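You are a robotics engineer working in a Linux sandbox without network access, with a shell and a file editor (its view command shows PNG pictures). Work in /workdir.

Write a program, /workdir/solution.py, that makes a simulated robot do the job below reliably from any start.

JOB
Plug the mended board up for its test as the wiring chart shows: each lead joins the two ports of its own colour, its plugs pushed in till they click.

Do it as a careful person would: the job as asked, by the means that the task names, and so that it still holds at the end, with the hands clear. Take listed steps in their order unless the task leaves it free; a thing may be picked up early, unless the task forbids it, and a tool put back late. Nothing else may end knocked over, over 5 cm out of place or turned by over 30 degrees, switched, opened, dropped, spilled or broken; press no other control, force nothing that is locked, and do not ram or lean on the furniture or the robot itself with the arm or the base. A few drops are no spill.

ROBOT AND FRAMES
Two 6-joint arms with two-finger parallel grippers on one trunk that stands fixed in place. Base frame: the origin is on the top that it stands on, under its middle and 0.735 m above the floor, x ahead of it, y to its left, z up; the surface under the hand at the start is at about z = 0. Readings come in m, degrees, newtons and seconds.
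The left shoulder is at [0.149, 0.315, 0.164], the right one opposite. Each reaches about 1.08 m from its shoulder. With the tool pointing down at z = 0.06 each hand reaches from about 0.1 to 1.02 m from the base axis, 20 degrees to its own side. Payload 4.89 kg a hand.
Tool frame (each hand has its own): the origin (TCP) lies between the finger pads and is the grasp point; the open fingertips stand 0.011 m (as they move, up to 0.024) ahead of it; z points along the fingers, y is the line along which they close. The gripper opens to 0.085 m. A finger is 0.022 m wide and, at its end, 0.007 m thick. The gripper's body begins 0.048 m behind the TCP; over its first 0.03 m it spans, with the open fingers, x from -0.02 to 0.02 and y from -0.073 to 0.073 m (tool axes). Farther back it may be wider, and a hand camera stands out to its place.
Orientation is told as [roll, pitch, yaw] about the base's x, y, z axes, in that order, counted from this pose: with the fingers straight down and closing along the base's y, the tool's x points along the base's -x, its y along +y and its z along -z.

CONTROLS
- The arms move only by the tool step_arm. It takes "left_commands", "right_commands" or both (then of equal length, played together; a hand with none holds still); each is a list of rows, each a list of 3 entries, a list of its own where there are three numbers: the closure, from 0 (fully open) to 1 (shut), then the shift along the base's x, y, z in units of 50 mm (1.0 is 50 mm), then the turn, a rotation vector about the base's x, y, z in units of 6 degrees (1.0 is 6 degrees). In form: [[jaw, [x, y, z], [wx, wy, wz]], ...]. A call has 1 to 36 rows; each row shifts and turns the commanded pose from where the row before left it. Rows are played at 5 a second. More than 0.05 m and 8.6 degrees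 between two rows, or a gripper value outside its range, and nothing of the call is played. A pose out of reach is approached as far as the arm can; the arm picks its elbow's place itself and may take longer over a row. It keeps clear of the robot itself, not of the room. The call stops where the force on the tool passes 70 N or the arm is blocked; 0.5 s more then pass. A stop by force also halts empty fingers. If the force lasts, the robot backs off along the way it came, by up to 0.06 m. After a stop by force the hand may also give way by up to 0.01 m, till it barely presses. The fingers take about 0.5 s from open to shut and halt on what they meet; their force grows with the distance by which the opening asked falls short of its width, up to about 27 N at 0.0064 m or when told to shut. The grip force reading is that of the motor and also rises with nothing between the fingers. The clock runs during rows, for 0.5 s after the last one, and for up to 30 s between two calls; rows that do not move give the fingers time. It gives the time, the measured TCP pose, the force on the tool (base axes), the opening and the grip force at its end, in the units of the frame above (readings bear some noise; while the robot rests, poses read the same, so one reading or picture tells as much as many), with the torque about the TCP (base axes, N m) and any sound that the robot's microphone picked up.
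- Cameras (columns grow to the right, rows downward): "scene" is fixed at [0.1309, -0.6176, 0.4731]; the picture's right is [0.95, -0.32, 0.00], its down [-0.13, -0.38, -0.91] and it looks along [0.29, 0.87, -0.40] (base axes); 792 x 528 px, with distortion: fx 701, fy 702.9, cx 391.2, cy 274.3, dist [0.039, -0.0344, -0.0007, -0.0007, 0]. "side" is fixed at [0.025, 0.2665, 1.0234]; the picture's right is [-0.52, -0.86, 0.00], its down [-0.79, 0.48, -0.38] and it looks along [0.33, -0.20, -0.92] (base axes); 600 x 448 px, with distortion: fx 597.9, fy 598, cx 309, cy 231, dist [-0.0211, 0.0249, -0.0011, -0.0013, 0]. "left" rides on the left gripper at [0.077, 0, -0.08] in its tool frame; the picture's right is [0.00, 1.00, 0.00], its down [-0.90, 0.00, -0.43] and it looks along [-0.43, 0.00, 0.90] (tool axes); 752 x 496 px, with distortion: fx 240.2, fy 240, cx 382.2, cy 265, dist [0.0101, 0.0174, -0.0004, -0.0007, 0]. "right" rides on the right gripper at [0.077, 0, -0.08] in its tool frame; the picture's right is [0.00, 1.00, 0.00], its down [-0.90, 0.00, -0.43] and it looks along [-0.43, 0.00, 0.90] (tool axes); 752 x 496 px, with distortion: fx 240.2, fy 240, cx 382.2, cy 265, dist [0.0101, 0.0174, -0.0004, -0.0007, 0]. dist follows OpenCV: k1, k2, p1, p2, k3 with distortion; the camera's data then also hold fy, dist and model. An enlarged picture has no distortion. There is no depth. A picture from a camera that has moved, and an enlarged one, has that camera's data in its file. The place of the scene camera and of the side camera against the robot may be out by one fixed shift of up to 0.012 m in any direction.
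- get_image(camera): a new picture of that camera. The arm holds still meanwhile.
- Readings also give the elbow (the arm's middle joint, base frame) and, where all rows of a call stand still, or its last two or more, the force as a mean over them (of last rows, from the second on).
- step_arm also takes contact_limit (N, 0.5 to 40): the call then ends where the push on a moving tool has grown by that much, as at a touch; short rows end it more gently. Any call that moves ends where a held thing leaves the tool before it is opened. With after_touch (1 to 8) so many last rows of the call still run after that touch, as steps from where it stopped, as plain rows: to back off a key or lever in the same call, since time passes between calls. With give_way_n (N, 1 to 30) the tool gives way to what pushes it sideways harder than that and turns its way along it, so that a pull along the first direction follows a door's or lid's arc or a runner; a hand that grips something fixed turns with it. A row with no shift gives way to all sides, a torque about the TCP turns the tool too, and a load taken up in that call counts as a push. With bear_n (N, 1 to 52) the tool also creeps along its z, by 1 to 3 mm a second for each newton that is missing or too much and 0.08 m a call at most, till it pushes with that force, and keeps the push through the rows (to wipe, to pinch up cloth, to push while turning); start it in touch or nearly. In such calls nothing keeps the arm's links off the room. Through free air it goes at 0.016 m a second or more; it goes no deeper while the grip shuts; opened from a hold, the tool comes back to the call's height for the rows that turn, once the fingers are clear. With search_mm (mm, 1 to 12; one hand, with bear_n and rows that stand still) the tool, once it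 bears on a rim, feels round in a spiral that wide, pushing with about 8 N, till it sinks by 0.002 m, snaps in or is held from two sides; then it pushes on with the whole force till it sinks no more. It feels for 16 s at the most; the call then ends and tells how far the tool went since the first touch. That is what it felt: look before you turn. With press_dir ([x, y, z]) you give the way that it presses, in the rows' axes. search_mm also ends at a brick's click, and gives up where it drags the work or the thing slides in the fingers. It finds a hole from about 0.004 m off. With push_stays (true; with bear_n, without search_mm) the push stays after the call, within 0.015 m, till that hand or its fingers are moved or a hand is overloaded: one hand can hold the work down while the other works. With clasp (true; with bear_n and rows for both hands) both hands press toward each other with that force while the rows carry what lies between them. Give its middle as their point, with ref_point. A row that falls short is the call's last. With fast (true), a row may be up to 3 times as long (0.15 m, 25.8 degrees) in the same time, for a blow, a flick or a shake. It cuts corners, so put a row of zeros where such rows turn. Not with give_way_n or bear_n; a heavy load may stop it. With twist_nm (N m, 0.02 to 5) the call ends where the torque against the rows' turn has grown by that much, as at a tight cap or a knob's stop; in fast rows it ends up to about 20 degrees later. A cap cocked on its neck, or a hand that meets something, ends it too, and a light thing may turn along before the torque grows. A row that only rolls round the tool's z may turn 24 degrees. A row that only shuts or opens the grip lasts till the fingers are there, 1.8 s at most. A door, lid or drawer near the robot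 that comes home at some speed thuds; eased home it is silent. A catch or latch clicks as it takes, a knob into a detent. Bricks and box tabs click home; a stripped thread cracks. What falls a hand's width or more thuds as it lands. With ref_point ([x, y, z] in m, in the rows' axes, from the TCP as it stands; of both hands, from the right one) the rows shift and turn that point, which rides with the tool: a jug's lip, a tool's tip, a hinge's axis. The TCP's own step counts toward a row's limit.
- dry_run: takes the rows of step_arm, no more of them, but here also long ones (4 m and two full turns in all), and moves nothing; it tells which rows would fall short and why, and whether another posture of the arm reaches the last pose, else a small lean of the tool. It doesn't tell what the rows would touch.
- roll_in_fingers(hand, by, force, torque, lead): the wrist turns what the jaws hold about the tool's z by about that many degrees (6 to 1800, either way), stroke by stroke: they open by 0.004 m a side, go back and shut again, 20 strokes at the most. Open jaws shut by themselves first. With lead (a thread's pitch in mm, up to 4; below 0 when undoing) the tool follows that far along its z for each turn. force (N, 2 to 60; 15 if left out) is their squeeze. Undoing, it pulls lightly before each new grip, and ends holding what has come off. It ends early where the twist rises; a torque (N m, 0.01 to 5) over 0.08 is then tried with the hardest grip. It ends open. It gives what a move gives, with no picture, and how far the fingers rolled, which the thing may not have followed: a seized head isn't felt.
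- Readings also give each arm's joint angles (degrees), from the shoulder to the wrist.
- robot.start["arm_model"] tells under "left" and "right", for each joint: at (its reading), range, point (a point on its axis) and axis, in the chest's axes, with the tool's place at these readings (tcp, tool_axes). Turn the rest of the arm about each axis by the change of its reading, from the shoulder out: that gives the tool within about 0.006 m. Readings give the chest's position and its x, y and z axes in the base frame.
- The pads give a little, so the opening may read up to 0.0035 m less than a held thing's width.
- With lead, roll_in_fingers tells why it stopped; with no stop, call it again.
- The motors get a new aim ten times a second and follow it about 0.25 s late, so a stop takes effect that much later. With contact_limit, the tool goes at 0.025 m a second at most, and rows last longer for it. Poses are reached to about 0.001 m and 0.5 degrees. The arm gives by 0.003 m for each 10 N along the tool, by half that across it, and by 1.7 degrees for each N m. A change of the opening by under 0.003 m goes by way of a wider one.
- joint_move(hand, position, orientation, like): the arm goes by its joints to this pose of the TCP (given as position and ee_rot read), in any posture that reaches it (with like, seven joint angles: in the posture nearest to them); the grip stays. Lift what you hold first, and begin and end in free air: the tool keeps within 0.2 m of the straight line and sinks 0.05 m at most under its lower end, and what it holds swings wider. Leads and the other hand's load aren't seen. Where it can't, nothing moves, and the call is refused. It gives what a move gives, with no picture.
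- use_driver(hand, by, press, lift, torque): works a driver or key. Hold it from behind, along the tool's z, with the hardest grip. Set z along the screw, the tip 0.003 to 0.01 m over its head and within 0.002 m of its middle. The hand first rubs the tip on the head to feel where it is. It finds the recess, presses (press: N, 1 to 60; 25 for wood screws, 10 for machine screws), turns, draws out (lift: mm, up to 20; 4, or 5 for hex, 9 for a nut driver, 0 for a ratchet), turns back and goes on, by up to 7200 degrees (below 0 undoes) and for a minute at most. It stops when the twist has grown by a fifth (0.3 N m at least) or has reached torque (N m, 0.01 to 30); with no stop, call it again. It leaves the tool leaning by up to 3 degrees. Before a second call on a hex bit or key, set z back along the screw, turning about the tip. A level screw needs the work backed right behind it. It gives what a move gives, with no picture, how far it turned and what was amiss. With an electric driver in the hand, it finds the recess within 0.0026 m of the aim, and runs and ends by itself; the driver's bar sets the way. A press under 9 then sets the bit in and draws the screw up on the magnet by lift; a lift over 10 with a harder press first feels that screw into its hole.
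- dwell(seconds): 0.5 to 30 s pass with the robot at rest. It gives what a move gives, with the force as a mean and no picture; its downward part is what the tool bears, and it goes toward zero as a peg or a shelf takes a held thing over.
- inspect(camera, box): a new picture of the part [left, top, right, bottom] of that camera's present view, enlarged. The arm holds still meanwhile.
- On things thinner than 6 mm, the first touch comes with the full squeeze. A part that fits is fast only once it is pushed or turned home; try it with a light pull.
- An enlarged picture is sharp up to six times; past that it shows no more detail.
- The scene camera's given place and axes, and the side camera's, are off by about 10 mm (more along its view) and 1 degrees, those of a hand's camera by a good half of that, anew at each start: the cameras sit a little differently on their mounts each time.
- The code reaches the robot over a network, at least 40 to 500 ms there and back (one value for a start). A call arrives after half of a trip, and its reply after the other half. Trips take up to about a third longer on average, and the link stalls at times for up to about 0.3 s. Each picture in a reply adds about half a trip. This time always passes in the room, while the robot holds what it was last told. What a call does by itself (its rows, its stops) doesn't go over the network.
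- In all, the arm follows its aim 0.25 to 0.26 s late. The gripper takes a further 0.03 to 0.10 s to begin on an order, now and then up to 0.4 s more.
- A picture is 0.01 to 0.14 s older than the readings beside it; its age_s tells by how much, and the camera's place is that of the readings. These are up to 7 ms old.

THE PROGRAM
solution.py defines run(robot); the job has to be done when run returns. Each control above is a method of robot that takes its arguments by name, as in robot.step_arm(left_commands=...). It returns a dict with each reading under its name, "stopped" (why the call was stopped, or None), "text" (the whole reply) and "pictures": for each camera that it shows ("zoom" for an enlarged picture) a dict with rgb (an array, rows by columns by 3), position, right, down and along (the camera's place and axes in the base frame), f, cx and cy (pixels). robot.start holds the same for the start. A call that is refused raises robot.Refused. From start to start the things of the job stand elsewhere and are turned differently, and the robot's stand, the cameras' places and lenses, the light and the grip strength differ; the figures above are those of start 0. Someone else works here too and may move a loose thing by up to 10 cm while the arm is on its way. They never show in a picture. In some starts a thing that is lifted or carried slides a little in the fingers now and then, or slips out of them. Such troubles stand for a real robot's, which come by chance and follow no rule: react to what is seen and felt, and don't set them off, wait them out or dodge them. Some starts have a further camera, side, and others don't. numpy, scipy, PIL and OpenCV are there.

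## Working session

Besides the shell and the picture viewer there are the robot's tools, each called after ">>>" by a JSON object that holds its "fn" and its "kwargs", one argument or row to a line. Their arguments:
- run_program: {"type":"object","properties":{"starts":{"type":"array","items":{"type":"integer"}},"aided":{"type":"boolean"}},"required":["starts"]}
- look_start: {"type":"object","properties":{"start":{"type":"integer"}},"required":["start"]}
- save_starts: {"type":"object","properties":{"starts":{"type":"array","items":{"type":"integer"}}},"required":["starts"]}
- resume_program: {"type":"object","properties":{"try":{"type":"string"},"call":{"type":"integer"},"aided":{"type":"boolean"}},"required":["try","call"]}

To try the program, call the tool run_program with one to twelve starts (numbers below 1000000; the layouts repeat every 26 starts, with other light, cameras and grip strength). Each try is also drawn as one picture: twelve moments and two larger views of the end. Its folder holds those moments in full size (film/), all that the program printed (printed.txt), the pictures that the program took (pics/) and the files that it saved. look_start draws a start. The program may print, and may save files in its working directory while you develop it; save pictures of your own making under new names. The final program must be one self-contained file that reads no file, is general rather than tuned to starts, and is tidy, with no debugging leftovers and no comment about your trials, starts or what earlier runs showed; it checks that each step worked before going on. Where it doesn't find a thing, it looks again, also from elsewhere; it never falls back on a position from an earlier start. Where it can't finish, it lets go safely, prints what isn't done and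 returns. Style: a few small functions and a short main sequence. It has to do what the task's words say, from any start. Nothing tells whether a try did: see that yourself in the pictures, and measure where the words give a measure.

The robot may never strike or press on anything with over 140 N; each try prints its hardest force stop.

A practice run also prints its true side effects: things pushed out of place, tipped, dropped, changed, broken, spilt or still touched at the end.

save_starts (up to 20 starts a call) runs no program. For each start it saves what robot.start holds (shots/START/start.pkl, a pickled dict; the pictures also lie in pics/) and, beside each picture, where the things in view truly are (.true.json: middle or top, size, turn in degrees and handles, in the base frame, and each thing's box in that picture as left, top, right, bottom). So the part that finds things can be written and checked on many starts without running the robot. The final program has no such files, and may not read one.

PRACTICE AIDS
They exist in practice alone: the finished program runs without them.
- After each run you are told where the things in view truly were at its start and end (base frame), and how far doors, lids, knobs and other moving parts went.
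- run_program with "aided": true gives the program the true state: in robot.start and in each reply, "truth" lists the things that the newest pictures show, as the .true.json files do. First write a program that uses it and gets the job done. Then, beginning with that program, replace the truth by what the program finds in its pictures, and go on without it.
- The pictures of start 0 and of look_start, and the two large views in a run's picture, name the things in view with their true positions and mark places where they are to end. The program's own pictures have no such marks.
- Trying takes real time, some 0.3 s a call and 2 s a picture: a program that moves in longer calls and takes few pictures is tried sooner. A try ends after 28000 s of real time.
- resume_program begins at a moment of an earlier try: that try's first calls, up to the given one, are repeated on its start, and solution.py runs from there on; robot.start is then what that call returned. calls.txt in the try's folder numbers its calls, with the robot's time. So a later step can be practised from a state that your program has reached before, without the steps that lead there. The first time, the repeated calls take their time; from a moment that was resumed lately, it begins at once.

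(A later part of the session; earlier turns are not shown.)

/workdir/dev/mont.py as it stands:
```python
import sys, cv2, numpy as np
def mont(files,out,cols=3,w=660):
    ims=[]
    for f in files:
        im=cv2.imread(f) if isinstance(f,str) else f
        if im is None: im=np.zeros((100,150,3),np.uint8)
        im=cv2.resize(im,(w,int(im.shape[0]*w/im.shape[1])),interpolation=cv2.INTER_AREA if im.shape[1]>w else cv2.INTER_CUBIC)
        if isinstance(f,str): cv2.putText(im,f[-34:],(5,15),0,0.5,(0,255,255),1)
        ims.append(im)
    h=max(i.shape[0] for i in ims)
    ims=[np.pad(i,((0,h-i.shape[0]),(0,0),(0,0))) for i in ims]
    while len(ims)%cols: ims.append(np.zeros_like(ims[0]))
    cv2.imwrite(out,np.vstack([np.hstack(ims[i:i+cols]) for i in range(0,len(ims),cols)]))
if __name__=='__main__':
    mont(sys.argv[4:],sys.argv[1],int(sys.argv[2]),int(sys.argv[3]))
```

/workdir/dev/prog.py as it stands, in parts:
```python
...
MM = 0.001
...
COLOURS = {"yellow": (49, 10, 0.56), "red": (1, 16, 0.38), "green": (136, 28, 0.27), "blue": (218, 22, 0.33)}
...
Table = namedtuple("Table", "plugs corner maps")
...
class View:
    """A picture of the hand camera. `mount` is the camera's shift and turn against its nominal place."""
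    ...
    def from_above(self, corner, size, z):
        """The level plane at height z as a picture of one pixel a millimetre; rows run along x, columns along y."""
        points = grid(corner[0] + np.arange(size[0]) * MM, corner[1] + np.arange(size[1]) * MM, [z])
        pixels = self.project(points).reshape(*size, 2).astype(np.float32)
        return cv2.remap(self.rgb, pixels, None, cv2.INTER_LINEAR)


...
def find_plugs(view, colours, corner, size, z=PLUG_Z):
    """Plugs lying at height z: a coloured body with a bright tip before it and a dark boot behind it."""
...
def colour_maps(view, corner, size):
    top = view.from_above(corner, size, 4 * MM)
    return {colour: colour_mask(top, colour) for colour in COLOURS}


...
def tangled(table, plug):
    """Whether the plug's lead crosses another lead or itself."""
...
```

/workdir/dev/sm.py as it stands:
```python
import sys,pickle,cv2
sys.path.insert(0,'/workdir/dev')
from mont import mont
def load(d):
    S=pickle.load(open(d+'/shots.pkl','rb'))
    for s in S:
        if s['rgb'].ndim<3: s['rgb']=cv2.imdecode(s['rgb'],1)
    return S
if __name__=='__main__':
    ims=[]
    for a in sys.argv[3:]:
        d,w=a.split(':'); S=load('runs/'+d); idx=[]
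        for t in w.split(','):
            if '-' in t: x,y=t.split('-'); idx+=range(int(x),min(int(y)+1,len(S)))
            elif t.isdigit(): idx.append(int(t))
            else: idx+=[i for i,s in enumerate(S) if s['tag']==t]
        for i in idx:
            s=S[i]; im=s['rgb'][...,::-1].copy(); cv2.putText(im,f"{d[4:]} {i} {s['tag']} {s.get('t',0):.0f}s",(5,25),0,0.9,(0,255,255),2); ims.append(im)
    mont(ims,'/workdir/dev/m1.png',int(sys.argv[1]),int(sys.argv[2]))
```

>>> {"fn": "run_program", "kwargs": {
  "starts": [104,105,106,107,108,109,110,111,112,113,114,115],
  "aided": false
}}

```text
start 104: the program ran to its end; ended at 378 s after 231 calls; force stops 0; side effects: none; picture: runs/030_start104/film.png
truly, at the start (base frame, m): blue lead middle [0.258, 0.0, 0.003]; blue plug middle [0.348, 0.046, 0.006], turned -78.0 degrees; blue plug middle [0.359, -0.005, 0.006], turned -78.0 degrees; green lead middle [0.154, 0.295, 0.003]; green plug middle [0.234, 0.358, 0.006], turned -67.0 degrees; green plug middle [0.254, 0.31, 0.006], turned -67.0 degrees; yellow lead middle [0.246, -0.086, 0.003]; yellow plug middle [0.341, -0.051, 0.006], turned -85.0 degrees; yellow plug middle [0.346, -0.103, 0.006], turned -85.0 degrees; red lead middle [0.218, 0.211, 0.003]; red plug middle [0.312, 0.249, 0.006], turned -83.0 degrees; red plug middle [0.319, 0.198, 0.006], turned -83.0 degrees; wiring chart middle [0.591, 0.166, 0.133], turned -90.0 degrees; new copper stator middle [0.41, 0.715, 0.019], turned -90.0 degrees; red scrap tray middle [0.32, 0.595, 0.014], turned -90.0 degrees; blower motor leaflet middle [0.584, 0.88, 0.133], turned -90.0 degrees
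truly, at the end (base frame, m): blue lead middle [0.306, 0.333, 0.03]; blue plug middle [0.379, 0.236, 0.032], turned -90.0 degrees; blue plug middle [0.379, 0.425, 0.032], turned -90.0 degrees; green lead middle [0.286, 0.255, 0.016]; green plug middle [0.379, 0.32, 0.032], turned -90.0 degrees; green plug middle [0.379, 0.192, 0.032], turned -90.0 degrees; yellow lead middle [0.286, 0.084, 0.017]; yellow plug middle [0.379, 0.148, 0.032], turned -89.0 degrees; yellow plug middle [0.379, 0.02, 0.032], turned -90.0 degrees; red lead middle [0.306, 0.01, 0.03]; red plug middle [0.379, -0.085, 0.033], turned -90.0 degrees; red plug middle [0.379, 0.104, 0.032], turned -90.0 degrees; wiring chart middle [0.591, 0.166, 0.133], turned -90.0 degrees; power board leaflet middle [0.549, -0.49, 0.133], turned -90.0 degrees; white block capacitor middle [0.325, -0.32, 0.018], turned -90.0 degrees; finned heat sink middle [0.215, -0.305, 0.02], turned -90.0 degrees
All four leads are plugged in.

start 105: the program ran to its end; ended at 403 s after 234 calls; force stops 0; side effects: none; picture: runs/030_start105/film.png
truly, at the start (base frame, m): blue lead middle [0.271, 0.096, 0.003]; blue plug middle [0.367, 0.126, 0.006], turned -87.0 degrees; blue plug middle [0.37, 0.074, 0.006], turned -87.0 degrees; green lead middle [0.223, 0.346, 0.003]; green plug middle [0.298, 0.414, 0.006], turned -63.0 degrees; green plug middle [0.322, 0.368, 0.006], turned -62.0 degrees; yellow lead middle [0.301, -0.13, 0.003]; yellow plug middle [0.389, -0.081, 0.006], turned -76.0 degrees; yellow plug middle [0.402, -0.132, 0.006], turned -76.0 degrees; red lead middle [0.294, 0.212, 0.003]; red plug middle [0.394, 0.221, 0.006], turned -99.0 degrees; red plug middle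 [0.386, 0.17, 0.006], turned -99.0 degrees; red scrap tray middle [0.37, 0.595, 0.014], turned -90.0 degrees; wiring chart middle [0.649, 0.153, 0.133], turned -90.0 degrees; new copper stator middle [0.46, 0.715, 0.019], turned -90.0 degrees; burnt stator middle [0.285, 0.715, 0.019], turned -90.0 degrees
truly, at the end (base frame, m): blue lead middle [0.361, 0.342, 0.03]; blue plug middle [0.429, 0.236, 0.032], turned -90.0 degrees; blue plug middle [0.429, 0.425, 0.032], turned -90.0 degrees; green lead middle [0.336, 0.255, 0.017]; green plug middle [0.429, 0.32, 0.032], turned -90.0 degrees; green plug middle [0.429, 0.192, 0.032], turned -90.0 degrees; yellow lead middle [0.336, 0.084, 0.016]; yellow plug middle [0.429, 0.148, 0.032], turned -90.0 degrees; yellow plug middle [0.429, 0.02, 0.032], turned -90.0 degrees; red lead middle [0.355, 0.011, 0.031]; red plug middle [0.429, -0.085, 0.033], turned -90.0 degrees; red plug middle [0.429, 0.104, 0.032], turned -90.0 degrees; wiring chart middle [0.649, 0.153, 0.133], turned -90.0 degrees; white block capacitor middle [0.375, -0.32, 0.018], turned -90.0 degrees; finned heat sink middle [0.265, -0.305, 0.02], turned -90.0 degrees; blue parts carrier middle [0.32, -0.285, 0.005], turned -90.0 degrees
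All four leads are plugged in.

start 106: the program ran to its end; ended at 324 s after 203 calls; force stops 0; side effects: none; picture: runs/030_start106/film.png
truly, at the start (base frame, m): blue lead middle [0.283, 0.191, 0.003]; blue plug middle [0.38, 0.22, 0.006], turned -88.0 degrees; blue plug middle [0.382, 0.168, 0.006], turned -88.0 degrees; green lead middle [0.268, 0.429, 0.003]; green plug middle [0.367, 0.412, 0.006], turned -115.0 degrees; green plug middle [0.345, 0.365, 0.006], turned -115.0 degrees; yellow lead middle [0.238, 0.05, 0.003]; yellow plug middle [0.339, 0.06, 0.006], turned -99.0 degrees; yellow plug middle [0.33, 0.009, 0.006], turned -99.0 degrees; red lead middle [0.25, 0.334, 0.003]; red plug middle [0.345, 0.302, 0.006], turned -124.0 degrees; red plug middle [0.317, 0.259, 0.006], turned -124.0 degrees; wiring chart middle [0.646, 0.252, 0.133], turned -89.0 degrees; red scrap tray middle [0.37, 0.645, 0.014], turned -90.0 degrees; blue relay middle [0.375, -0.2, 0.014], turned -90.0 degrees; round buzzer middle [0.32, -0.2, 0.011], turned -90.0 degrees
truly, at the end (base frame, m): blue lead middle [0.361, 0.393, 0.031]; blue plug middle [0.429, 0.286, 0.032], turned -90.0 degrees; blue plug middle [0.429, 0.475, 0.032], turned -90.0 degrees; green lead middle [0.336, 0.306, 0.017]; green plug middle [0.429, 0.37, 0.032], turned -90.0 degrees; green plug middle [0.429, 0.242, 0.032], turned -90.0 degrees; yellow lead middle [0.336, 0.134, 0.017]; yellow plug middle [0.429, 0.198, 0.032], turned -90.0 degrees; yellow plug middle [0.429, 0.07, 0.033], turned -90.0 degrees; red lead middle [0.355, 0.06, 0.031]; red plug middle [0.429, -0.035, 0.032], turned -90.0 degrees; red plug middle [0.429, 0.154, 0.032], turned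 -90.0 degrees; wiring chart middle [0.646, 0.252, 0.133], turned -89.0 degrees; white block capacitor middle [0.375, -0.27, 0.018], turned -90.0 degrees; power board leaflet middle [0.599, -0.44, 0.133], turned -90.0 degrees; finned heat sink middle [0.265, -0.255, 0.02], turned -90.0 degrees
All four leads are plugged in.

start 107: the program ran to its end; ended at 332 s after 204 calls; force stops 0; side effects: none; picture: runs/030_start107/film.png
truly, at the start (base frame, m): blue lead middle [0.27, 0.128, 0.003]; blue plug middle [0.368, 0.168, 0.006], turned -94.0 degrees; blue plug middle [0.364, 0.116, 0.006], turned -94.0 degrees; green lead middle [0.259, 0.382, 0.003]; green plug middle [0.359, 0.397, 0.006], turned -96.0 degrees; green plug middle [0.353, 0.346, 0.006], turned -96.0 degrees; yellow lead middle [0.26, -0.111, 0.003]; yellow plug middle [0.331, -0.039, 0.006], turned -60.0 degrees; yellow plug middle [0.357, -0.084, 0.006], turned -60.0 degrees; red lead middle [0.207, 0.249, 0.003]; red plug middle [0.302, 0.212, 0.006], turned -126.0 degrees; red plug middle [0.271, 0.17, 0.006], turned -126.0 degrees; wiring chart middle [0.593, 0.17, 0.133], turned -90.0 degrees; red scrap tray middle [0.32, 0.595, 0.014], turned -90.0 degrees; new copper stator middle [0.41, 0.715, 0.019], turned -90.0 degrees; blue relay middle [0.325, -0.25, 0.014], turned -90.0 degrees
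truly, at the end (base frame, m): blue lead middle [0.304, 0.332, 0.03]; blue plug middle [0.379, 0.236, 0.032], turned -90.0 degrees; blue plug middle [0.379, 0.425, 0.032], turned -90.0 degrees; green lead middle [0.286, 0.255, 0.016]; green plug middle [0.379, 0.32, 0.032], turned -90.0 degrees; green plug middle [0.379, 0.192, 0.032], turned -90.0 degrees; yellow lead middle [0.286, 0.084, 0.016]; yellow plug middle [0.379, 0.148, 0.032], turned -90.0 degrees; yellow plug middle [0.379, 0.02, 0.032], turned -90.0 degrees; red lead middle [0.305, 0.01, 0.03]; red plug middle [0.379, -0.085, 0.032], turned -90.0 degrees; red plug middle [0.379, 0.104, 0.032], turned -90.0 degrees; wiring chart middle [0.593, 0.17, 0.133], turned -90.0 degrees; white block capacitor middle [0.325, -0.32, 0.018], turned -90.0 degrees; power board leaflet middle [0.549, -0.49, 0.133], turned -90.0 degrees; blue relay middle [0.325, -0.25, 0.014], turned -90.0 degrees
All four leads are plugged in.

start 108: the program ran to its end; ended at 751 s after 375 calls; force stops 1, the hardest at 70 N; side effects: none; picture: runs/030_start108/film.png
truly, at the start (base frame, m): blue lead middle [0.268, 0.199, 0.003]; blue plug middle [0.369, 0.209, 0.006], turned -99.0 degrees; blue plug middle [0.36, 0.157, 0.006], turned -99.0 degrees; green lead middle [0.262, 0.368, 0.003]; green plug middle [0.334, 0.443, 0.006], turned -60.0 degrees; green plug middle [0.366, 0.378, 0.007], turned -68.0 degrees; yellow lead middle [0.263, -0.04, 0.003]; yellow plug middle [0.352, 0.008, 0.006], turned -77.0 degrees; yellow plug middle [0.364, -0.043, 0.006], turned -77.0 degrees; red lead middle [0.272, 0.359, 0.006]; red plug middle [0.365, 0.304, 0.006], turned -128.0 degrees; red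 plug middle [0.313, 0.271, 0.006], turned -137.0 degrees; new copper stator middle [0.41, 0.715, 0.019], turned -90.0 degrees; wiring chart middle [0.6, 0.166, 0.133], turned -90.0 degrees; red scrap tray middle [0.32, 0.595, 0.014], turned -90.0 degrees; blower motor leaflet middle [0.584, 0.88, 0.133], turned -90.0 degrees
truly, at the end (base frame, m): blue lead middle [0.315, 0.342, 0.028]; blue plug middle [0.379, 0.236, 0.032], turned -91.0 degrees; blue plug middle [0.379, 0.425, 0.032], turned -90.0 degrees; green lead middle [0.366, 0.229, 0.036]; green plug middle [0.378, 0.191, 0.031], turned -86.0 degrees; green plug middle [0.379, 0.32, 0.032], turned -89.0 degrees; yellow lead middle [0.286, 0.078, 0.016]; yellow plug middle [0.379, 0.147, 0.032], turned -88.0 degrees; yellow plug middle [0.379, 0.02, 0.032], turned -90.0 degrees; red lead middle [0.344, 0.051, 0.034]; red plug middle [0.378, -0.084, 0.032], turned -94.0 degrees; red plug middle [0.379, 0.104, 0.032], turned -90.0 degrees; wiring chart middle [0.6, 0.166, 0.133], turned -90.0 degrees; white block capacitor middle [0.325, -0.32, 0.018], turned -90.0 degrees; power board leaflet middle [0.549, -0.49, 0.133], turned -90.0 degrees; blue relay middle [0.325, -0.25, 0.014], turned -90.0 degrees
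All four leads are plugged in.

start 109: the program ran to its end; ended at 377 s after 218 calls; force stops 0; side effects: none; picture: runs/030_start109/film.png
truly, at the start (base frame, m): blue lead middle [0.274, 0.069, 0.003]; blue plug middle [0.37, 0.112, 0.006], turned -78.0 degrees; blue plug middle [0.369, 0.064, 0.006], turned -74.0 degrees; green lead middle [0.234, 0.319, 0.004]; green plug middle [0.325, 0.352, 0.006], turned -86.0 degrees; green plug middle [0.336, 0.307, 0.006], turned -86.0 degrees; yellow lead middle [0.303, -0.022, 0.003]; yellow plug middle [0.401, -0.002, 0.006], turned -95.0 degrees; yellow plug middle [0.4, -0.051, 0.006], turned -95.0 degrees; red lead middle [0.291, 0.258, 0.003]; red plug middle [0.391, 0.259, 0.006], turned -106.0 degrees; red plug middle [0.38, 0.208, 0.006], turned -105.0 degrees; wiring chart middle [0.645, 0.166, 0.133], turned -88.0 degrees; red scrap tray middle [0.37, 0.595, 0.014], turned -90.0 degrees; new copper stator middle [0.46, 0.715, 0.019], turned -90.0 degrees; burnt stator middle [0.285, 0.715, 0.019], turned -90.0 degrees
truly, at the end (base frame, m): blue lead middle [0.359, 0.339, 0.031]; blue plug middle [0.429, 0.236, 0.032], turned -90.0 degrees; blue plug middle [0.429, 0.425, 0.032], turned -90.0 degrees; green lead middle [0.336, 0.255, 0.016]; green plug middle [0.429, 0.32, 0.032], turned -90.0 degrees; green plug middle [0.429, 0.192, 0.032], turned -90.0 degrees; yellow lead middle [0.336, 0.084, 0.017]; yellow plug middle [0.429, 0.148, 0.032], turned -89.0 degrees; yellow plug middle [0.429, 0.02, 0.032], turned -90.0 degrees; red lead middle [0.356, 0.01, 0.029]; red plug middle [0.429, -0.085, 0.032], turned -90.0 degrees; red plug middle [0.429, 0.104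, 0.032], turned -90.0 degrees; wiring chart middle [0.645, 0.166, 0.133], turned -88.0 degrees; white block capacitor middle [0.375, -0.32, 0.018], turned -90.0 degrees; finned heat sink middle [0.265, -0.305, 0.02], turned -90.0 degrees; blue parts carrier middle [0.32, -0.285, 0.005], turned -90.0 degrees
All four leads are plugged in.

start 110: the program ran to its end; ended at 363 s after 219 calls; force stops 0; side effects: none; picture: runs/030_start110/film.png
truly, at the start (base frame, m): blue lead middle [0.264, 0.053, 0.003]; blue plug middle [0.35, 0.106, 0.006], turned -73.0 degrees; blue plug middle [0.365, 0.056, 0.006], turned -73.0 degrees; green lead middle [0.263, 0.368, 0.003]; green plug middle [0.354, 0.409, 0.006], turned -80.0 degrees; green plug middle [0.364, 0.359, 0.006], turned -85.0 degrees; yellow lead middle [0.216, -0.066, 0.003]; yellow plug middle [0.309, -0.025, 0.006], turned -81.0 degrees; yellow plug middle [0.317, -0.076, 0.006], turned -81.0 degrees; red lead middle [0.193, 0.254, 0.003]; red plug middle [0.28, 0.294, 0.006], turned -82.0 degrees; red plug middle [0.297, 0.255, 0.006], turned -81.0 degrees; wiring chart middle [0.6, 0.162, 0.133], turned -89.0 degrees; red scrap tray middle [0.32, 0.595, 0.014], turned -90.0 degrees; new copper stator middle [0.41, 0.715, 0.019], turned -90.0 degrees; burnt stator middle [0.235, 0.715, 0.019], turned -90.0 degrees
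truly, at the end (base frame, m): blue lead middle [0.305, 0.332, 0.031]; blue plug middle [0.379, 0.236, 0.032], turned -90.0 degrees; blue plug middle [0.379, 0.425, 0.032], turned -90.0 degrees; green lead middle [0.286, 0.255, 0.017]; green plug middle [0.379, 0.32, 0.032], turned -90.0 degrees; green plug middle [0.379, 0.192, 0.032], turned -90.0 degrees; yellow lead middle [0.286, 0.084, 0.017]; yellow plug middle [0.379, 0.148, 0.032], turned -89.0 degrees; yellow plug middle [0.379, 0.02, 0.032], turned -90.0 degrees; red lead middle [0.305, 0.011, 0.031]; red plug middle [0.379, -0.085, 0.032], turned -91.0 degrees; red plug middle [0.379, 0.104, 0.032], turned -90.0 degrees; wiring chart middle [0.6, 0.162, 0.133], turned -89.0 degrees; power board leaflet middle [0.549, -0.49, 0.133], turned -90.0 degrees; white block capacitor middle [0.325, -0.32, 0.018], turned -90.0 degrees; blue relay middle [0.325, -0.25, 0.014], turned -90.0 degrees
All four leads are plugged in.

start 111: the program ran to its end; ended at 705 s after 411 calls; force stops 0; side effects: none; picture: runs/030_start111/film.png
truly, at the start (base frame, m): blue lead middle [0.267, 0.067, 0.003]; blue plug middle [0.368, 0.062, 0.006], turned -108.0 degrees; blue plug middle [0.352, 0.013, 0.006], turned -108.0 degrees; green lead middle [0.259, 0.382, 0.003]; green plug middle [0.333, 0.451, 0.006], turned -62.0 degrees; green plug middle [0.357, 0.404, 0.006], turned -62.0 degrees; yellow lead middle [0.174, -0.015, 0.003]; yellow plug middle [0.269, 0.019, 0.006], turned -85.0 degrees; yellow plug middle [0.273, -0.032, 0.006], turned -85.0 degrees; red lead middle [0.193, 0.19, 0.003]; red plug middle [0.274, 0.251, 0.006], turned -68.0 degrees; red plug middle [0.294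, 0.203, 0.006], turned -68.0 degrees; wiring chart middle [0.593, 0.17, 0.133], turned -90.0 degrees; new copper stator middle [0.41, 0.715, 0.019], turned -90.0 degrees; red scrap tray middle [0.32, 0.595, 0.014], turned -90.0 degrees; blower motor leaflet middle [0.584, 0.88, 0.133], turned -90.0 degrees
truly, at the end (base frame, m): blue lead middle [0.312, 0.331, 0.02]; blue plug middle [0.379, 0.236, 0.032], turned -90.0 degrees; blue plug middle [0.379, 0.425, 0.032], turned -90.0 degrees; green lead middle [0.286, 0.256, 0.016]; green plug middle [0.379, 0.32, 0.032], turned -90.0 degrees; green plug middle [0.379, 0.192, 0.032], turned -90.0 degrees; yellow lead middle [0.286, 0.085, 0.015]; yellow plug middle [0.379, 0.148, 0.032], turned -90.0 degrees; yellow plug middle [0.379, 0.02, 0.032], turned -90.0 degrees; red lead middle [0.306, 0.01, 0.029]; red plug middle [0.379, -0.085, 0.032], turned -90.0 degrees; red plug middle [0.379, 0.104, 0.032], turned -90.0 degrees; wiring chart middle [0.593, 0.17, 0.133], turned -90.0 degrees; power board leaflet middle [0.549, -0.49, 0.133], turned -90.0 degrees; white block capacitor middle [0.325, -0.32, 0.018], turned -90.0 degrees; blue relay middle [0.325, -0.25, 0.014], turned -90.0 degrees
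All four leads are plugged in.

start 112: the program ran to its end; ended at 360 s after 218 calls; force stops 0; side effects: none; picture: runs/030_start112/film.png
truly, at the start (base frame, m): blue lead middle [0.215, 0.103, 0.003]; blue plug middle [0.313, 0.129, 0.006], turned -90.0 degrees; blue plug middle [0.313, 0.077, 0.006], turned -90.0 degrees; green lead middle [0.26, 0.441, 0.003]; green plug middle [0.361, 0.446, 0.006], turned -103.0 degrees; green plug middle [0.35, 0.395, 0.006], turned -103.0 degrees; yellow lead middle [0.196, -0.032, 0.003]; yellow plug middle [0.287, 0.013, 0.006], turned -78.0 degrees; yellow plug middle [0.297, -0.038, 0.006], turned -78.0 degrees; red lead middle [0.249, 0.198, 0.003]; red plug middle [0.346, 0.227, 0.006], turned -88.0 degrees; red plug middle [0.348, 0.175, 0.006], turned -88.0 degrees; wiring chart middle [0.598, 0.147, 0.133], turned -89.0 degrees; red scrap tray middle [0.32, 0.595, 0.014], turned -90.0 degrees; new copper stator middle [0.41, 0.715, 0.019], turned -90.0 degrees; burnt stator middle [0.235, 0.715, 0.019], turned -90.0 degrees
truly, at the end (base frame, m): blue lead middle [0.307, 0.335, 0.03]; blue plug middle [0.379, 0.236, 0.032], turned -90.0 degrees; blue plug middle [0.379, 0.425, 0.032], turned -90.0 degrees; green lead middle [0.286, 0.255, 0.016]; green plug middle [0.379, 0.32, 0.032], turned -90.0 degrees; green plug middle [0.379, 0.192, 0.032], turned -90.0 degrees; yellow lead middle [0.286, 0.084, 0.017]; yellow plug middle [0.379, 0.147, 0.032], turned -88.0 degrees; yellow plug middle [0.379, 0.02, 0.033], turned -91.0 degrees; red lead middle [0.306, 0.011, 0.029]; red plug middle [0.379, -0.085, 0.032], turned -90.0 degrees; red plug middle [0.379, 0.104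, 0.032], turned -90.0 degrees; wiring chart middle [0.598, 0.147, 0.133], turned -89.0 degrees; white block capacitor middle [0.325, -0.32, 0.018], turned -90.0 degrees; power board leaflet middle [0.549, -0.49, 0.133], turned -90.0 degrees; finned heat sink middle [0.215, -0.305, 0.02], turned -90.0 degrees
All four leads are plugged in.

start 113: the program ran to its end; ended at 360 s after 224 calls; force stops 0; side effects: none; picture: runs/030_start113/film.png
truly, at the start (base frame, m): blue lead middle [0.249, 0.098, 0.003]; blue plug middle [0.338, 0.147, 0.006], turned -76.0 degrees; blue plug middle [0.35, 0.096, 0.006], turned -76.0 degrees; green lead middle [0.307, 0.468, 0.003]; green plug middle [0.405, 0.443, 0.006], turned -119.0 degrees; green plug middle [0.38, 0.398, 0.006], turned -119.0 degrees; yellow lead middle [0.246, -0.027, 0.003]; yellow plug middle [0.332, 0.026, 0.006], turned -74.0 degrees; yellow plug middle [0.347, -0.024, 0.006], turned -74.0 degrees; red lead middle [0.233, 0.204, 0.003]; red plug middle [0.314, 0.265, 0.006], turned -68.0 degrees; red plug middle [0.334, 0.217, 0.006], turned -68.0 degrees; wiring chart middle [0.642, 0.239, 0.133], turned -90.0 degrees; blue relay middle [0.375, -0.2, 0.014], turned -90.0 degrees; red scrap tray middle [0.37, 0.645, 0.014], turned -90.0 degrees; new copper stator middle [0.46, 0.765, 0.019], turned -90.0 degrees
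truly, at the end (base frame, m): blue lead middle [0.36, 0.386, 0.032]; blue plug middle [0.429, 0.286, 0.032], turned -90.0 degrees; blue plug middle [0.429, 0.475, 0.032], turned -90.0 degrees; green lead middle [0.336, 0.305, 0.017]; green plug middle [0.429, 0.37, 0.032], turned -90.0 degrees; green plug middle [0.429, 0.242, 0.032], turned -90.0 degrees; yellow lead middle [0.336, 0.134, 0.017]; yellow plug middle [0.429, 0.198, 0.032], turned -90.0 degrees; yellow plug middle [0.429, 0.07, 0.032], turned -90.0 degrees; red lead middle [0.354, 0.059, 0.031]; red plug middle [0.429, -0.035, 0.032], turned -91.0 degrees; red plug middle [0.429, 0.154, 0.032], turned -90.0 degrees; wiring chart middle [0.642, 0.239, 0.133], turned -90.0 degrees; white block capacitor middle [0.375, -0.27, 0.018], turned -90.0 degrees; power board leaflet middle [0.599, -0.44, 0.133], turned -90.0 degrees; finned heat sink middle [0.265, -0.255, 0.02], turned -90.0 degrees
All four leads are plugged in.

start 114: the program ran to its end; ended at 312 s after 203 calls; force stops 0; side effects: none; picture: runs/030_start114/film.png
truly, at the start (base frame, m): blue lead middle [0.263, 0.126, 0.003]; blue plug middle [0.361, 0.152, 0.006], turned -90.0 degrees; blue plug middle [0.361, 0.1, 0.006], turned -90.0 degrees; green lead middle [0.246, 0.392, 0.003]; green plug middle [0.341, 0.424, 0.006], turned -87.0 degrees; green plug middle [0.344, 0.372, 0.006], turned -87.0 degrees; yellow lead middle [0.22, 0.013, 0.003]; yellow plug middle [0.321, 0.022, 0.006], turned -100.0 degrees; yellow plug middle [0.312, -0.029, 0.006], turned -100.0 degrees; red lead middle [0.227, 0.248, 0.003]; red plug middle [0.325, 0.223, 0.006], turned -119.0 degrees; red plug middle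 [0.3, 0.178, 0.006], turned -119.0 degrees; new copper stator middle [0.41, 0.715, 0.019], turned -90.0 degrees; wiring chart middle [0.593, 0.17, 0.133], turned -90.0 degrees; red scrap tray middle [0.32, 0.595, 0.014], turned -90.0 degrees; blower motor leaflet middle [0.584, 0.88, 0.133], turned -90.0 degrees
truly, at the end (base frame, m): blue lead middle [0.307, 0.335, 0.032]; blue plug middle [0.379, 0.236, 0.032], turned -90.0 degrees; blue plug middle [0.379, 0.425, 0.032], turned -90.0 degrees; green lead middle [0.286, 0.255, 0.016]; green plug middle [0.379, 0.32, 0.032], turned -90.0 degrees; green plug middle [0.379, 0.192, 0.032], turned -90.0 degrees; yellow lead middle [0.286, 0.084, 0.016]; yellow plug middle [0.379, 0.148, 0.032], turned -90.0 degrees; yellow plug middle [0.379, 0.02, 0.032], turned -90.0 degrees; red lead middle [0.305, 0.01, 0.029]; red plug middle [0.379, -0.085, 0.032], turned -90.0 degrees; red plug middle [0.379, 0.104, 0.032], turned -90.0 degrees; wiring chart middle [0.593, 0.17, 0.133], turned -90.0 degrees; white block capacitor middle [0.325, -0.32, 0.018], turned -90.0 degrees; power board leaflet middle [0.549, -0.49, 0.133], turned -90.0 degrees; finned heat sink middle [0.215, -0.305, 0.02], turned -90.0 degrees
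All four leads are plugged in.

start 115: the program ran to its end; ended at 417 s after 228 calls; force stops 0; side effects: none; picture: runs/030_start115/film.png
truly, at the start (base frame, m): blue lead middle [0.247, 0.133, 0.003]; blue plug middle [0.347, 0.125, 0.006], turned -109.0 degrees; blue plug middle [0.33, 0.076, 0.006], turned -109.0 degrees; green lead middle [0.254, 0.462, 0.003]; green plug middle [0.355, 0.461, 0.006], turned -106.0 degrees; green plug middle [0.341, 0.411, 0.006], turned -106.0 degrees; yellow lead middle [0.125, 0.096, 0.003]; yellow plug middle [0.223, 0.07, 0.006], turned -120.0 degrees; yellow plug middle [0.196, 0.025, 0.006], turned -120.0 degrees; red lead middle [0.179, 0.255, 0.003]; red plug middle [0.28, 0.267, 0.006], turned -98.0 degrees; red plug middle [0.272, 0.216, 0.006], turned -98.0 degrees; wiring chart middle [0.596, 0.247, 0.133], turned -90.0 degrees; red scrap tray middle [0.32, 0.645, 0.014], turned -90.0 degrees; new copper stator middle [0.41, 0.765, 0.019], turned -90.0 degrees; burnt stator middle [0.235, 0.765, 0.019], turned -90.0 degrees
truly, at the end (base frame, m): blue lead middle [0.304, 0.382, 0.028]; blue plug middle [0.379, 0.286, 0.032], turned -90.0 degrees; blue plug middle [0.379, 0.475, 0.032], turned -90.0 degrees; green lead middle [0.286, 0.306, 0.016]; green plug middle [0.379, 0.37, 0.032], turned -90.0 degrees; green plug middle [0.379, 0.242, 0.032], turned -90.0 degrees; yellow lead middle [0.286, 0.135, 0.015]; yellow plug middle [0.379, 0.198, 0.032], turned -90.0 degrees; yellow plug middle [0.379, 0.07, 0.033], turned -90.0 degrees; red lead middle [0.305, 0.06, 0.031]; red plug middle [0.379, -0.035, 0.032], turned -90.0 degrees; red plug middle [0.379, 0.154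, 0.032], turned -89.0 degrees; wiring chart middle [0.596, 0.247, 0.133], turned -90.0 degrees; power board leaflet middle [0.549, -0.44, 0.133], turned -90.0 degrees; white block capacitor middle [0.325, -0.27, 0.018], turned -90.0 degrees; finned heat sink middle [0.215, -0.255, 0.02], turned -90.0 degrees
All four leads are plugged in.
```

```bash
cd /workdir && python3 dev/sum.py 030; grep -n "passed its limit" -B6 -A4 runs/030_start108/log.txt | cut -c1-220
```

```text
030_start104  b b Y. Y. R. R. g[lean25]!reach!miss@217 g(-3,0,34)[lean25] G[lean25]<n8,p-24> G. B. B.++++++++
030_start105  b b r Y. Y. R. R. g[lean25] G. G. B. B.++++++++
030_start106  b b Y. Y. R. R. G. G. B. B.++++++++
030_start107  b b(-3,0,27)!stop Y. Y. R. R. G. G. B. B.++++++++
030_start108  b Y. Y. R. R(-5,0,27). G!!FORCE!stop!roll-!miss@227 G(-3,0,34)[lean25]!roll+!miss@259 G!pop^. None++++ None None None R(-5,0,27)!roll-!miss@366 R(-3,0,34)[lean25] R!miss@409 R(-10,0,34)[lean25]!roll+!miss@445 R!roll-!miss@476 R!miss@488 R!pop[unplug]^. R[yaw-158]<n10,p-7> G(-5,4,27)[yaw-212]<n8,p22>!fail@606!stop G(-3,0,34)[lean25]<n10,p-23> B.!nosnap. B.++++++++
030_start109  b b Y. Y. R. R. g G. G. B. B.++++++++
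030_start110  b!stop b Y. Y. r R. R. G. G. B. B.++++++++
030_start111  b b(-3,0,27)!stop^!stop Y^. Y. r R. R. g G. G. B!roll-!miss@451 B(-3,0,34)[lean25]!roll+!miss@487 B(-10,0,34)[yaw-140]!stop!reach!miss@503 B!reach[nopose]!miss@510 B(-3,0,34)!roll-!miss@552 B(-10,0,27)[lean25]^!stop B[yaw-158]^. B(-5,0,27)<n9,p7>++++++++
030_start112  b b r Y. Y. R. R. G. G. B. B(-5,4,34).++++++++
030_start113  b b^!stop r Y. Y. R. R. G. G. B. B.++++++++
030_start114  b b Y. Y. R. R. G. G. B. B.++++++++
030_start115  b b^ r Y^. Y. R. R. G. G. B<n10,p14> B.++++++++
138-    mv 213.1 l 14 [0.3045 0.1802 0.0258] [82.5, 0.0, 0.1] 0.0341 [0.4, -0.2, -0.4]
139-    mv 215.4 l 7 [0.304  0.1805 0.0252] [82.5, 0.0, 0.1] 0.0206 [-0.4, 0.4, 0.2]
140-    mv 217.0 l 3 [0.304  0.1806 0.0251] [82.5, 0.0, 0.1] 0.0266 [0.9, 0.7, -0.2]
141-    mv 218.4 l 3 [0.3018 0.1801 0.0747] [82.5, 0.0, 0.0] 0.0266 [0.0, -0.4, 0.1]
142-    mv 220.1 l 3 [0.3018 0.18   0.0747] [82.5, 0.0, 0.0] 0.0 [0.3, -0.1, -0.2]
143-    mv 221.5 l 3 [0.3003 0.181  0.0473] [82.5, 0.0, 0.1] 0.0 [0.1, 0.5, -0.5]
144:    mv 226.2 l 25 [0.3208 0.1775 0.036 ] [82.5, 0.0, 0.2] 0.0 [-0.8, -0.1, 0.8] stops so far: 1, the hardest at 70 N stopped in row 20 (left hand): the force on the tool passed its limit at 70 N (the readings are fro
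145-    mv 227.7 l 3 [0.3224 0.1775 0.0758] [82.5, 0.1, 0.2] 0.0 [-1.0, 0.1, -0.4] stops so far: 1, the hardest at 70 N
146-roll_over t=227.7 -1 [0.0s]
147-take t=227.7 None [0.5s]
148-    mv 231.3 l 14 [0.3179 0.05   0.2201] [0.3, 9.8, 0.1] 0.0 [0.7, -1.2, -0.4] stops so far: 1, the hardest at 70 N
```

View /workdir/runs/030_start108/film.png

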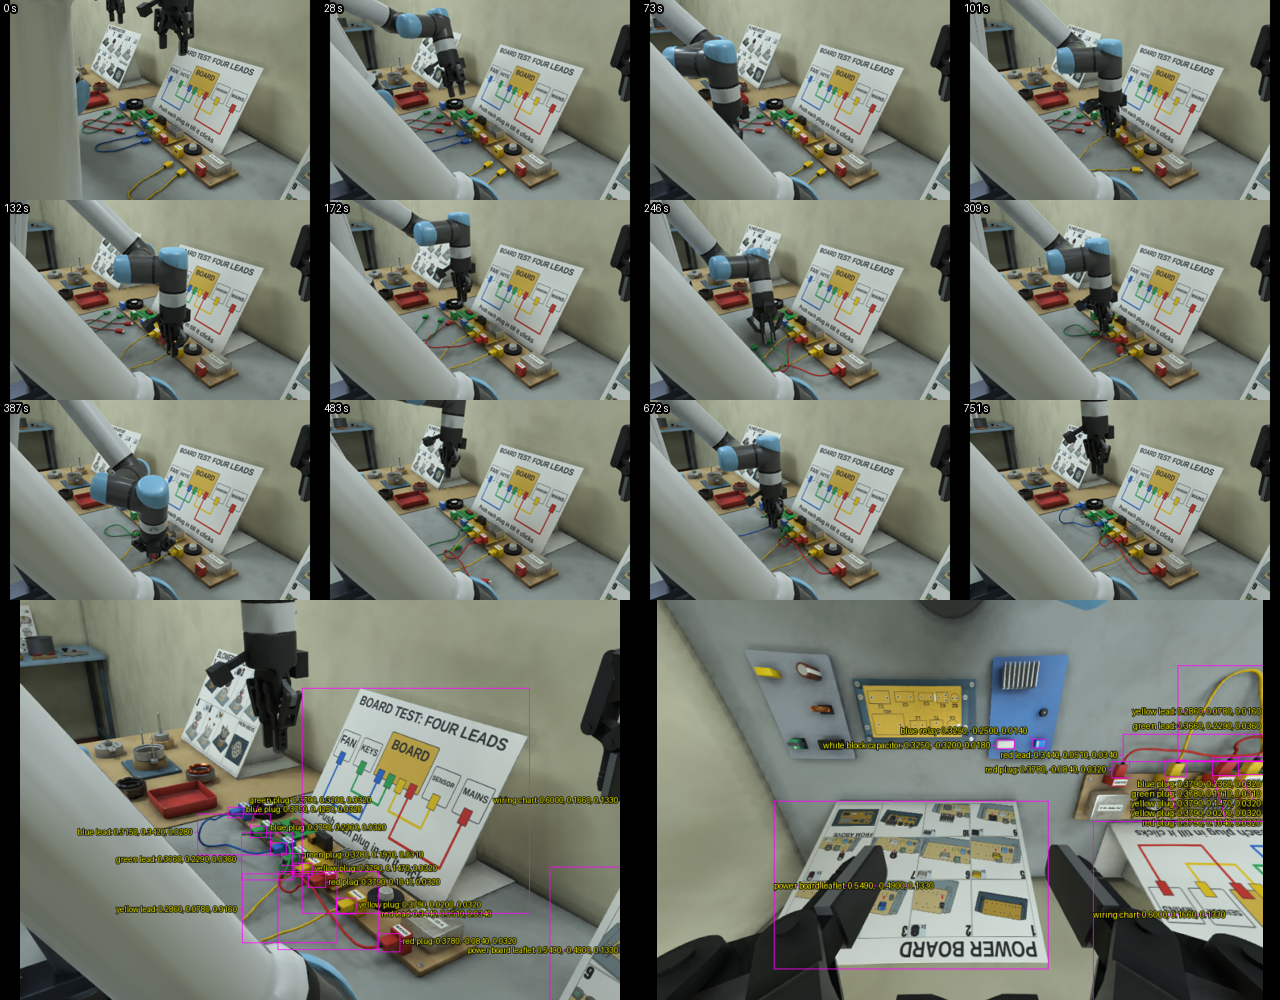

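```bash
cd /workdir && cat dev/sv.py && python3 dev/sv.py 5 330 030_start108:0-420 && grep -n "^next_step\|^survey\|^hoist\|^lay_down\|^choose_grip" runs/030_start108/log.txt | cut -c1-250 | head -40
```

```text
# top-down crops of the survey pictures of a run:  sv.py run first last cols width
import sys,pickle,cv2; sys.path.insert(0,'/workdir/dev')
from prog import *
from sm import load
from mont import mont
ims=[]
for a in sys.argv[3:]:
    d,w=a.split(':'); S=load('runs/'+d); P=pickle.load(open('runs/'+d+'/ports.pkl','rb')); c=np.mean([p[1] for p in P],0); t0,t1=map(float,w.split('-')); last=-9
    for i,s in enumerate(S):
        if s['tag']=='survey' and t0<=s['t']<=t1 and i!=last+1:
            top=View(s,s['mount']).from_above(np.array([c[0]-.33,c[1]-.32]),(380,640),0.01)[::-1,::-1,::-1].astype(np.uint8).copy()
            cv2.putText(top,f"{d[4:]} {i} {s['t']:.0f}s",(5,370),0,0.8,(0,255,255),2); ims.append(top)
        if s['tag']=='survey': last=i
mont(ims,'/workdir/dev/m1.png',int(sys.argv[1]),int(sys.argv[2]))
24:survey t=47.4 r(0.365,0.304,-36|1.27) r(0.313,0.271,-46|1.23) b(0.361,0.156,-10|1.21) y(0.351,0.007,14|1.18) g(0.366,0.381,26|1.16) g(0.334,0.447,37|1.16) y(0.362,-0.044,11|1.15) b(0.370,0.208,-8|1.11) [1.3s]
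25:next_step t=47.4 b(0.361,0.156,-10|1.21) -> None [0.2s]
28:choose_grip t=51.9 b(0.360,0.157,-10|1.33) (-5, 0, 0, 34, 0) true None [0.2s]
40:lay_down t=72.4 [0.1686 0.12   0.006 ] [0.0s]
43:survey t=75.2 r(0.364,0.305,-36|1.27) b(0.178,0.192,2|1.24) r(0.312,0.271,-46|1.24) b(0.167,0.120,0|1.23) y(0.351,0.007,14|1.18) g(0.366,0.381,26|1.16) y(0.362,-0.043,12|1.16) g(0.334,0.447,37|1.16) [1.2s]
44:next_step t=75.2 y(0.351,0.007,14|1.18) -> [0.3776 0.148  0.0325] [0.0s]
47:choose_grip t=79.5 y(0.352,0.008,13|1.33) (-5, 0, 0, 34, 0) true None [0.1s]
65:survey t=105.7 r(0.364,0.305,-36|1.27) b(0.178,0.192,2|1.25) r(0.312,0.271,-46|1.24) y(0.357,-0.029,-42|1.23) b(0.167,0.120,1|1.23) g(0.366,0.381,26|1.16) g(0.333,0.447,38|1.16) [1.2s]
66:next_step t=105.7 y(0.357,-0.029,-42|1.23) -> [0.3776 0.02   0.0325] [0.0s]
69:choose_grip t=110.3 y(0.358,-0.028,-40|1.32) (-5, 0, 0, 34, 0) true None [0.2s]
87:survey t=137.2 r(0.364,0.305,-36|1.27) r(0.313,0.271,-46|1.23) b(0.179,0.192,2|1.22) b(0.167,0.120,-0|1.21) g(0.366,0.381,26|1.16) g(0.334,0.447,36|1.16) [1.0s]
88:next_step t=137.2 r(0.313,0.271,-46|1.23) -> [0.3776 0.104  0.0325] [0.0s]
91:choose_grip t=141.0 r(0.313,0.272,-46|1.33) (-5, 0, 0, 34, 0) true None [0.2s]
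109:survey t=167.8 r(0.371,0.308,26|1.30) b(0.178,0.192,2|1.24) b(0.168,0.120,1|1.23) g(0.354,0.351,54|1.19) g(0.316,0.415,60|1.19) [1.1s]
110:next_step t=167.8 r(0.371,0.308,26|1.30) -> [ 0.3776 -0.085   0.0325] [0.0s]
113:choose_grip t=172.0 r(0.370,0.308,26|1.33) (-5, 3, 0, 27, 0) true None [0.2s]
131:survey t=201.1 b(0.178,0.192,2|1.24) b(0.167,0.120,0|1.23) g(0.254,0.184,86|1.21) g(0.304,0.185,82|1.21) [0.7s]
132:next_step t=201.1 g(0.304,0.185,82|1.21) -> [0.3776 0.1921 0.0325] [0.0s]
135:choose_grip t=204.5 g(0.304,0.184,82|1.29) (-5, 0, 0, 34, 0) true None [0.3s]
150:survey t=231.3 g(0.254,0.185,87|1.25) b(0.167,0.121,4|1.21) g(0.310,0.187,78|1.21) b(0.178,0.193,5|1.18) [0.9s]
151:next_step t=231.3 g(0.310,0.187,78|1.21) -> [0.3776 0.1921 0.0325] [0.0s]
154:choose_grip t=235.1 g(0.309,0.183,76|1.29) (-3, 0, 0, 34, 25) true None [0.2s]
169:survey t=262.6 g(0.254,0.181,86|1.24) g(0.290,0.184,86|1.22) b(0.177,0.191,0|1.20) b(0.167,0.119,-2|1.16) [0.7s]
170:next_step t=262.6 g(0.254,0.181,86|1.24) -> [0.3776 0.1921 0.0325] [0.0s]
173:choose_grip t=266.0 g(0.255,0.183,86|1.33) (-5, 3, 0, 34, 0) true None [0.2s]
185:hoist t=297.1 True [0.3486 0.45   0.006 ] [0.3376 0.192  0.006 ] [0.0s]
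223:survey t=338.7 b(0.178,0.192,2|1.25) b(0.168,0.120,0|1.24) r(0.367,0.073,-104|1.10) g(0.349,0.206,-60|1.01) [2.0s]
224:next_step t=338.7 r(0.367,0.073,-104|1.10) -> [ 0.3776 -0.085   0.0325] [0.0s]
227:choose_grip t=342.2 r(0.365,0.071,-90|1.14) (-5, -3, 0, 27, 0) true None [0.2s]
242:survey t=370.8 r(0.337,0.064,-123|1.31) b(0.167,0.121,2|1.23) b(0.179,0.193,6|1.16) g(0.348,0.221,104|0.96) [1.5s]
243:next_step t=370.8 r(0.337,0.064,-123|1.31) -> [ 0.3776 -0.085   0.0325] [0.0s]
246:choose_grip t=374.8 r(0.336,0.065,-120|1.31) (-3, 0, 0, 34, 25) true None [0.3s]
258:lay_down t=400.4 [ 0.3376 -0.085   0.006 ] [0.0s]
261:survey t=404.0 b(0.177,0.191,0|1.22) g(0.312,0.142,45|1.20) r(0.293,-0.081,-84|1.17) b(0.167,0.119,-2|1.14) [1.2s]
262:next_step t=404.0 r(0.293,-0.081,-84|1.17) -> [ 0.3776 -0.085   0.0325] [0.0s]
268:survey t=412.6 b(0.168,0.120,1|1.25) b(0.179,0.192,2|1.23) g(0.314,0.144,41|1.22) r(0.296,-0.070,-64|1.09) [1.1s]
269:next_step t=412.6 r(0.296,-0.070,-64|1.09) -> [ 0.3776 -0.085   0.0325] [0.0s]
272:choose_grip t=417.1 r(0.292,-0.060,-65|1.24) (-10, 0, 0, 34, 25) true None [0.2s]
287:survey t=448.9 b(0.178,0.192,2|1.25) b(0.167,0.120,1|1.23) g(0.314,0.143,36|1.23) r(0.310,-0.057,-50|1.18) [1.0s]
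288:next_step t=448.9 r(0.310,-0.057,-50|1.18) -> [ 0.3776 -0.085   0.0325] [0.0s]
```

View /workdir/dev/m1.png

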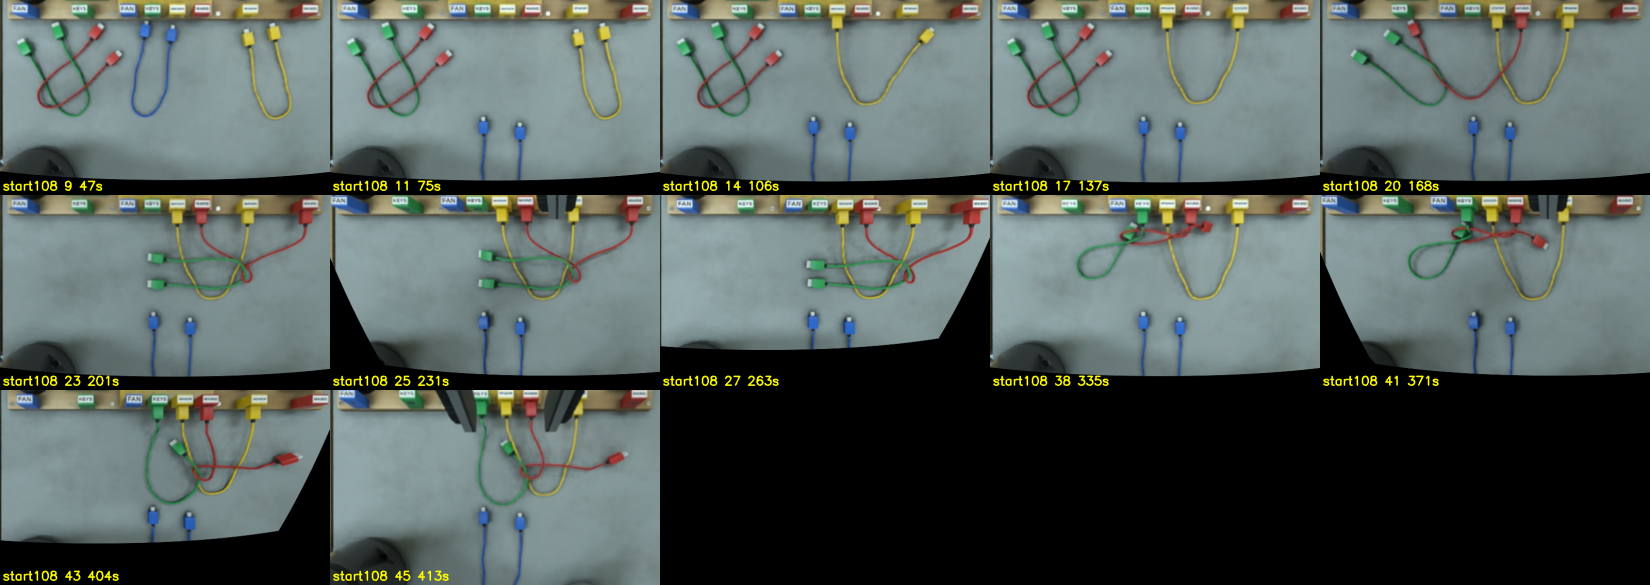

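```bash
cd /workdir && cat dev/sm.py | head -30; cat > dev/t_tangle.py <<'EOF'
import sys,pickle,cv2; sys.path.insert(0,'/workdir/dev')
from prog import *
from sm import load
from mont import mont
ims=[]
for a in sys.argv[1:]:
    d,i=a.split(':'); S=load('runs/'+d); P=pickle.load(open('runs/'+d+'/ports.pkl','rb')); c=np.mean([p[1] for p in P],0); s=S[int(i)]
    v=View(s,s['mount']); corner=np.array([0.0,c[1]-.45]); size=(int((c[0]+.011)/MM),900)
    maps=colour_maps(v,corner,(size[0]-10,size[1])); plugs=find_plugs(v,list(COLOURS),corner,(size[0]+20,size[1]))
    T=Table([p for p in plugs if p.middle[0]<c[0]],corner,maps)
    print(a,[(p.colour[0],tangled(T,p)) for p in T.plugs])
    top=v.from_above(corner,(size[0]-10,size[1]),0.004)
    o=np.zeros_like(top)
    for k,col in zip(COLOURS,[(255,255,0),(255,0,0),(0,255,0),(0,80,255)]): o[maps[k]>0]=col
    ims+= [top[::-1,::-1,::-1].astype(np.uint8)[:300,100:800].copy(),o[::-1,::-1,::-1].astype(np.uint8)[:300,100:800].copy()]
mont(ims,'/workdir/dev/m1.png',2,700)
EOF
python3 dev/t_tangle.py 030_start108:9 030_start108:17 030_start108:23
```

```text
import sys,pickle,cv2
sys.path.insert(0,'/workdir/dev')
from mont import mont
def load(d):
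    S=pickle.load(open(d+'/shots.pkl','rb'))
    for s in S:
        if s['rgb'].ndim<3: s['rgb']=cv2.imdecode(s['rgb'],1)
    return S
if __name__=='__main__':
    ims=[]
    for a in sys.argv[3:]:
        d,w=a.split(':'); S=load('runs/'+d); idx=[]
        for t in w.split(','):
            if '-' in t: x,y=t.split('-'); idx+=range(int(x),min(int(y)+1,len(S)))
            elif t.isdigit(): idx.append(int(t))
            else: idx+=[i for i,s in enumerate(S) if s['tag']==t]
        for i in idx:
            s=S[i]; im=s['rgb'][...,::-1].copy(); cv2.putText(im,f"{d[4:]} {i} {s['tag']} {s.get('t',0):.0f}s",(5,25),0,0.9,(0,255,255),2); ims.append(im)
    mont(ims,'/workdir/dev/m1.png',int(sys.argv[1]),int(sys.argv[2]))
030_start108:9 [('r', True), ('r', True), ('b', True), ('y', False), ('g', True), ('g', True), ('y', False), ('b', True), ('g', True), ('g', True), ('b', True), ('g', True), ('b', True)]
030_start108:17 [('r', False), ('r', False), ('b', True), ('b', True), ('g', True), ('g', True), ('g', True), ('g', True), ('b', True), ('b', True)]
030_start108:23 [('b', True), ('b', True), ('g', True), ('g', True), ('b', True), ('y', False), ('b', True), ('g', True)]
```

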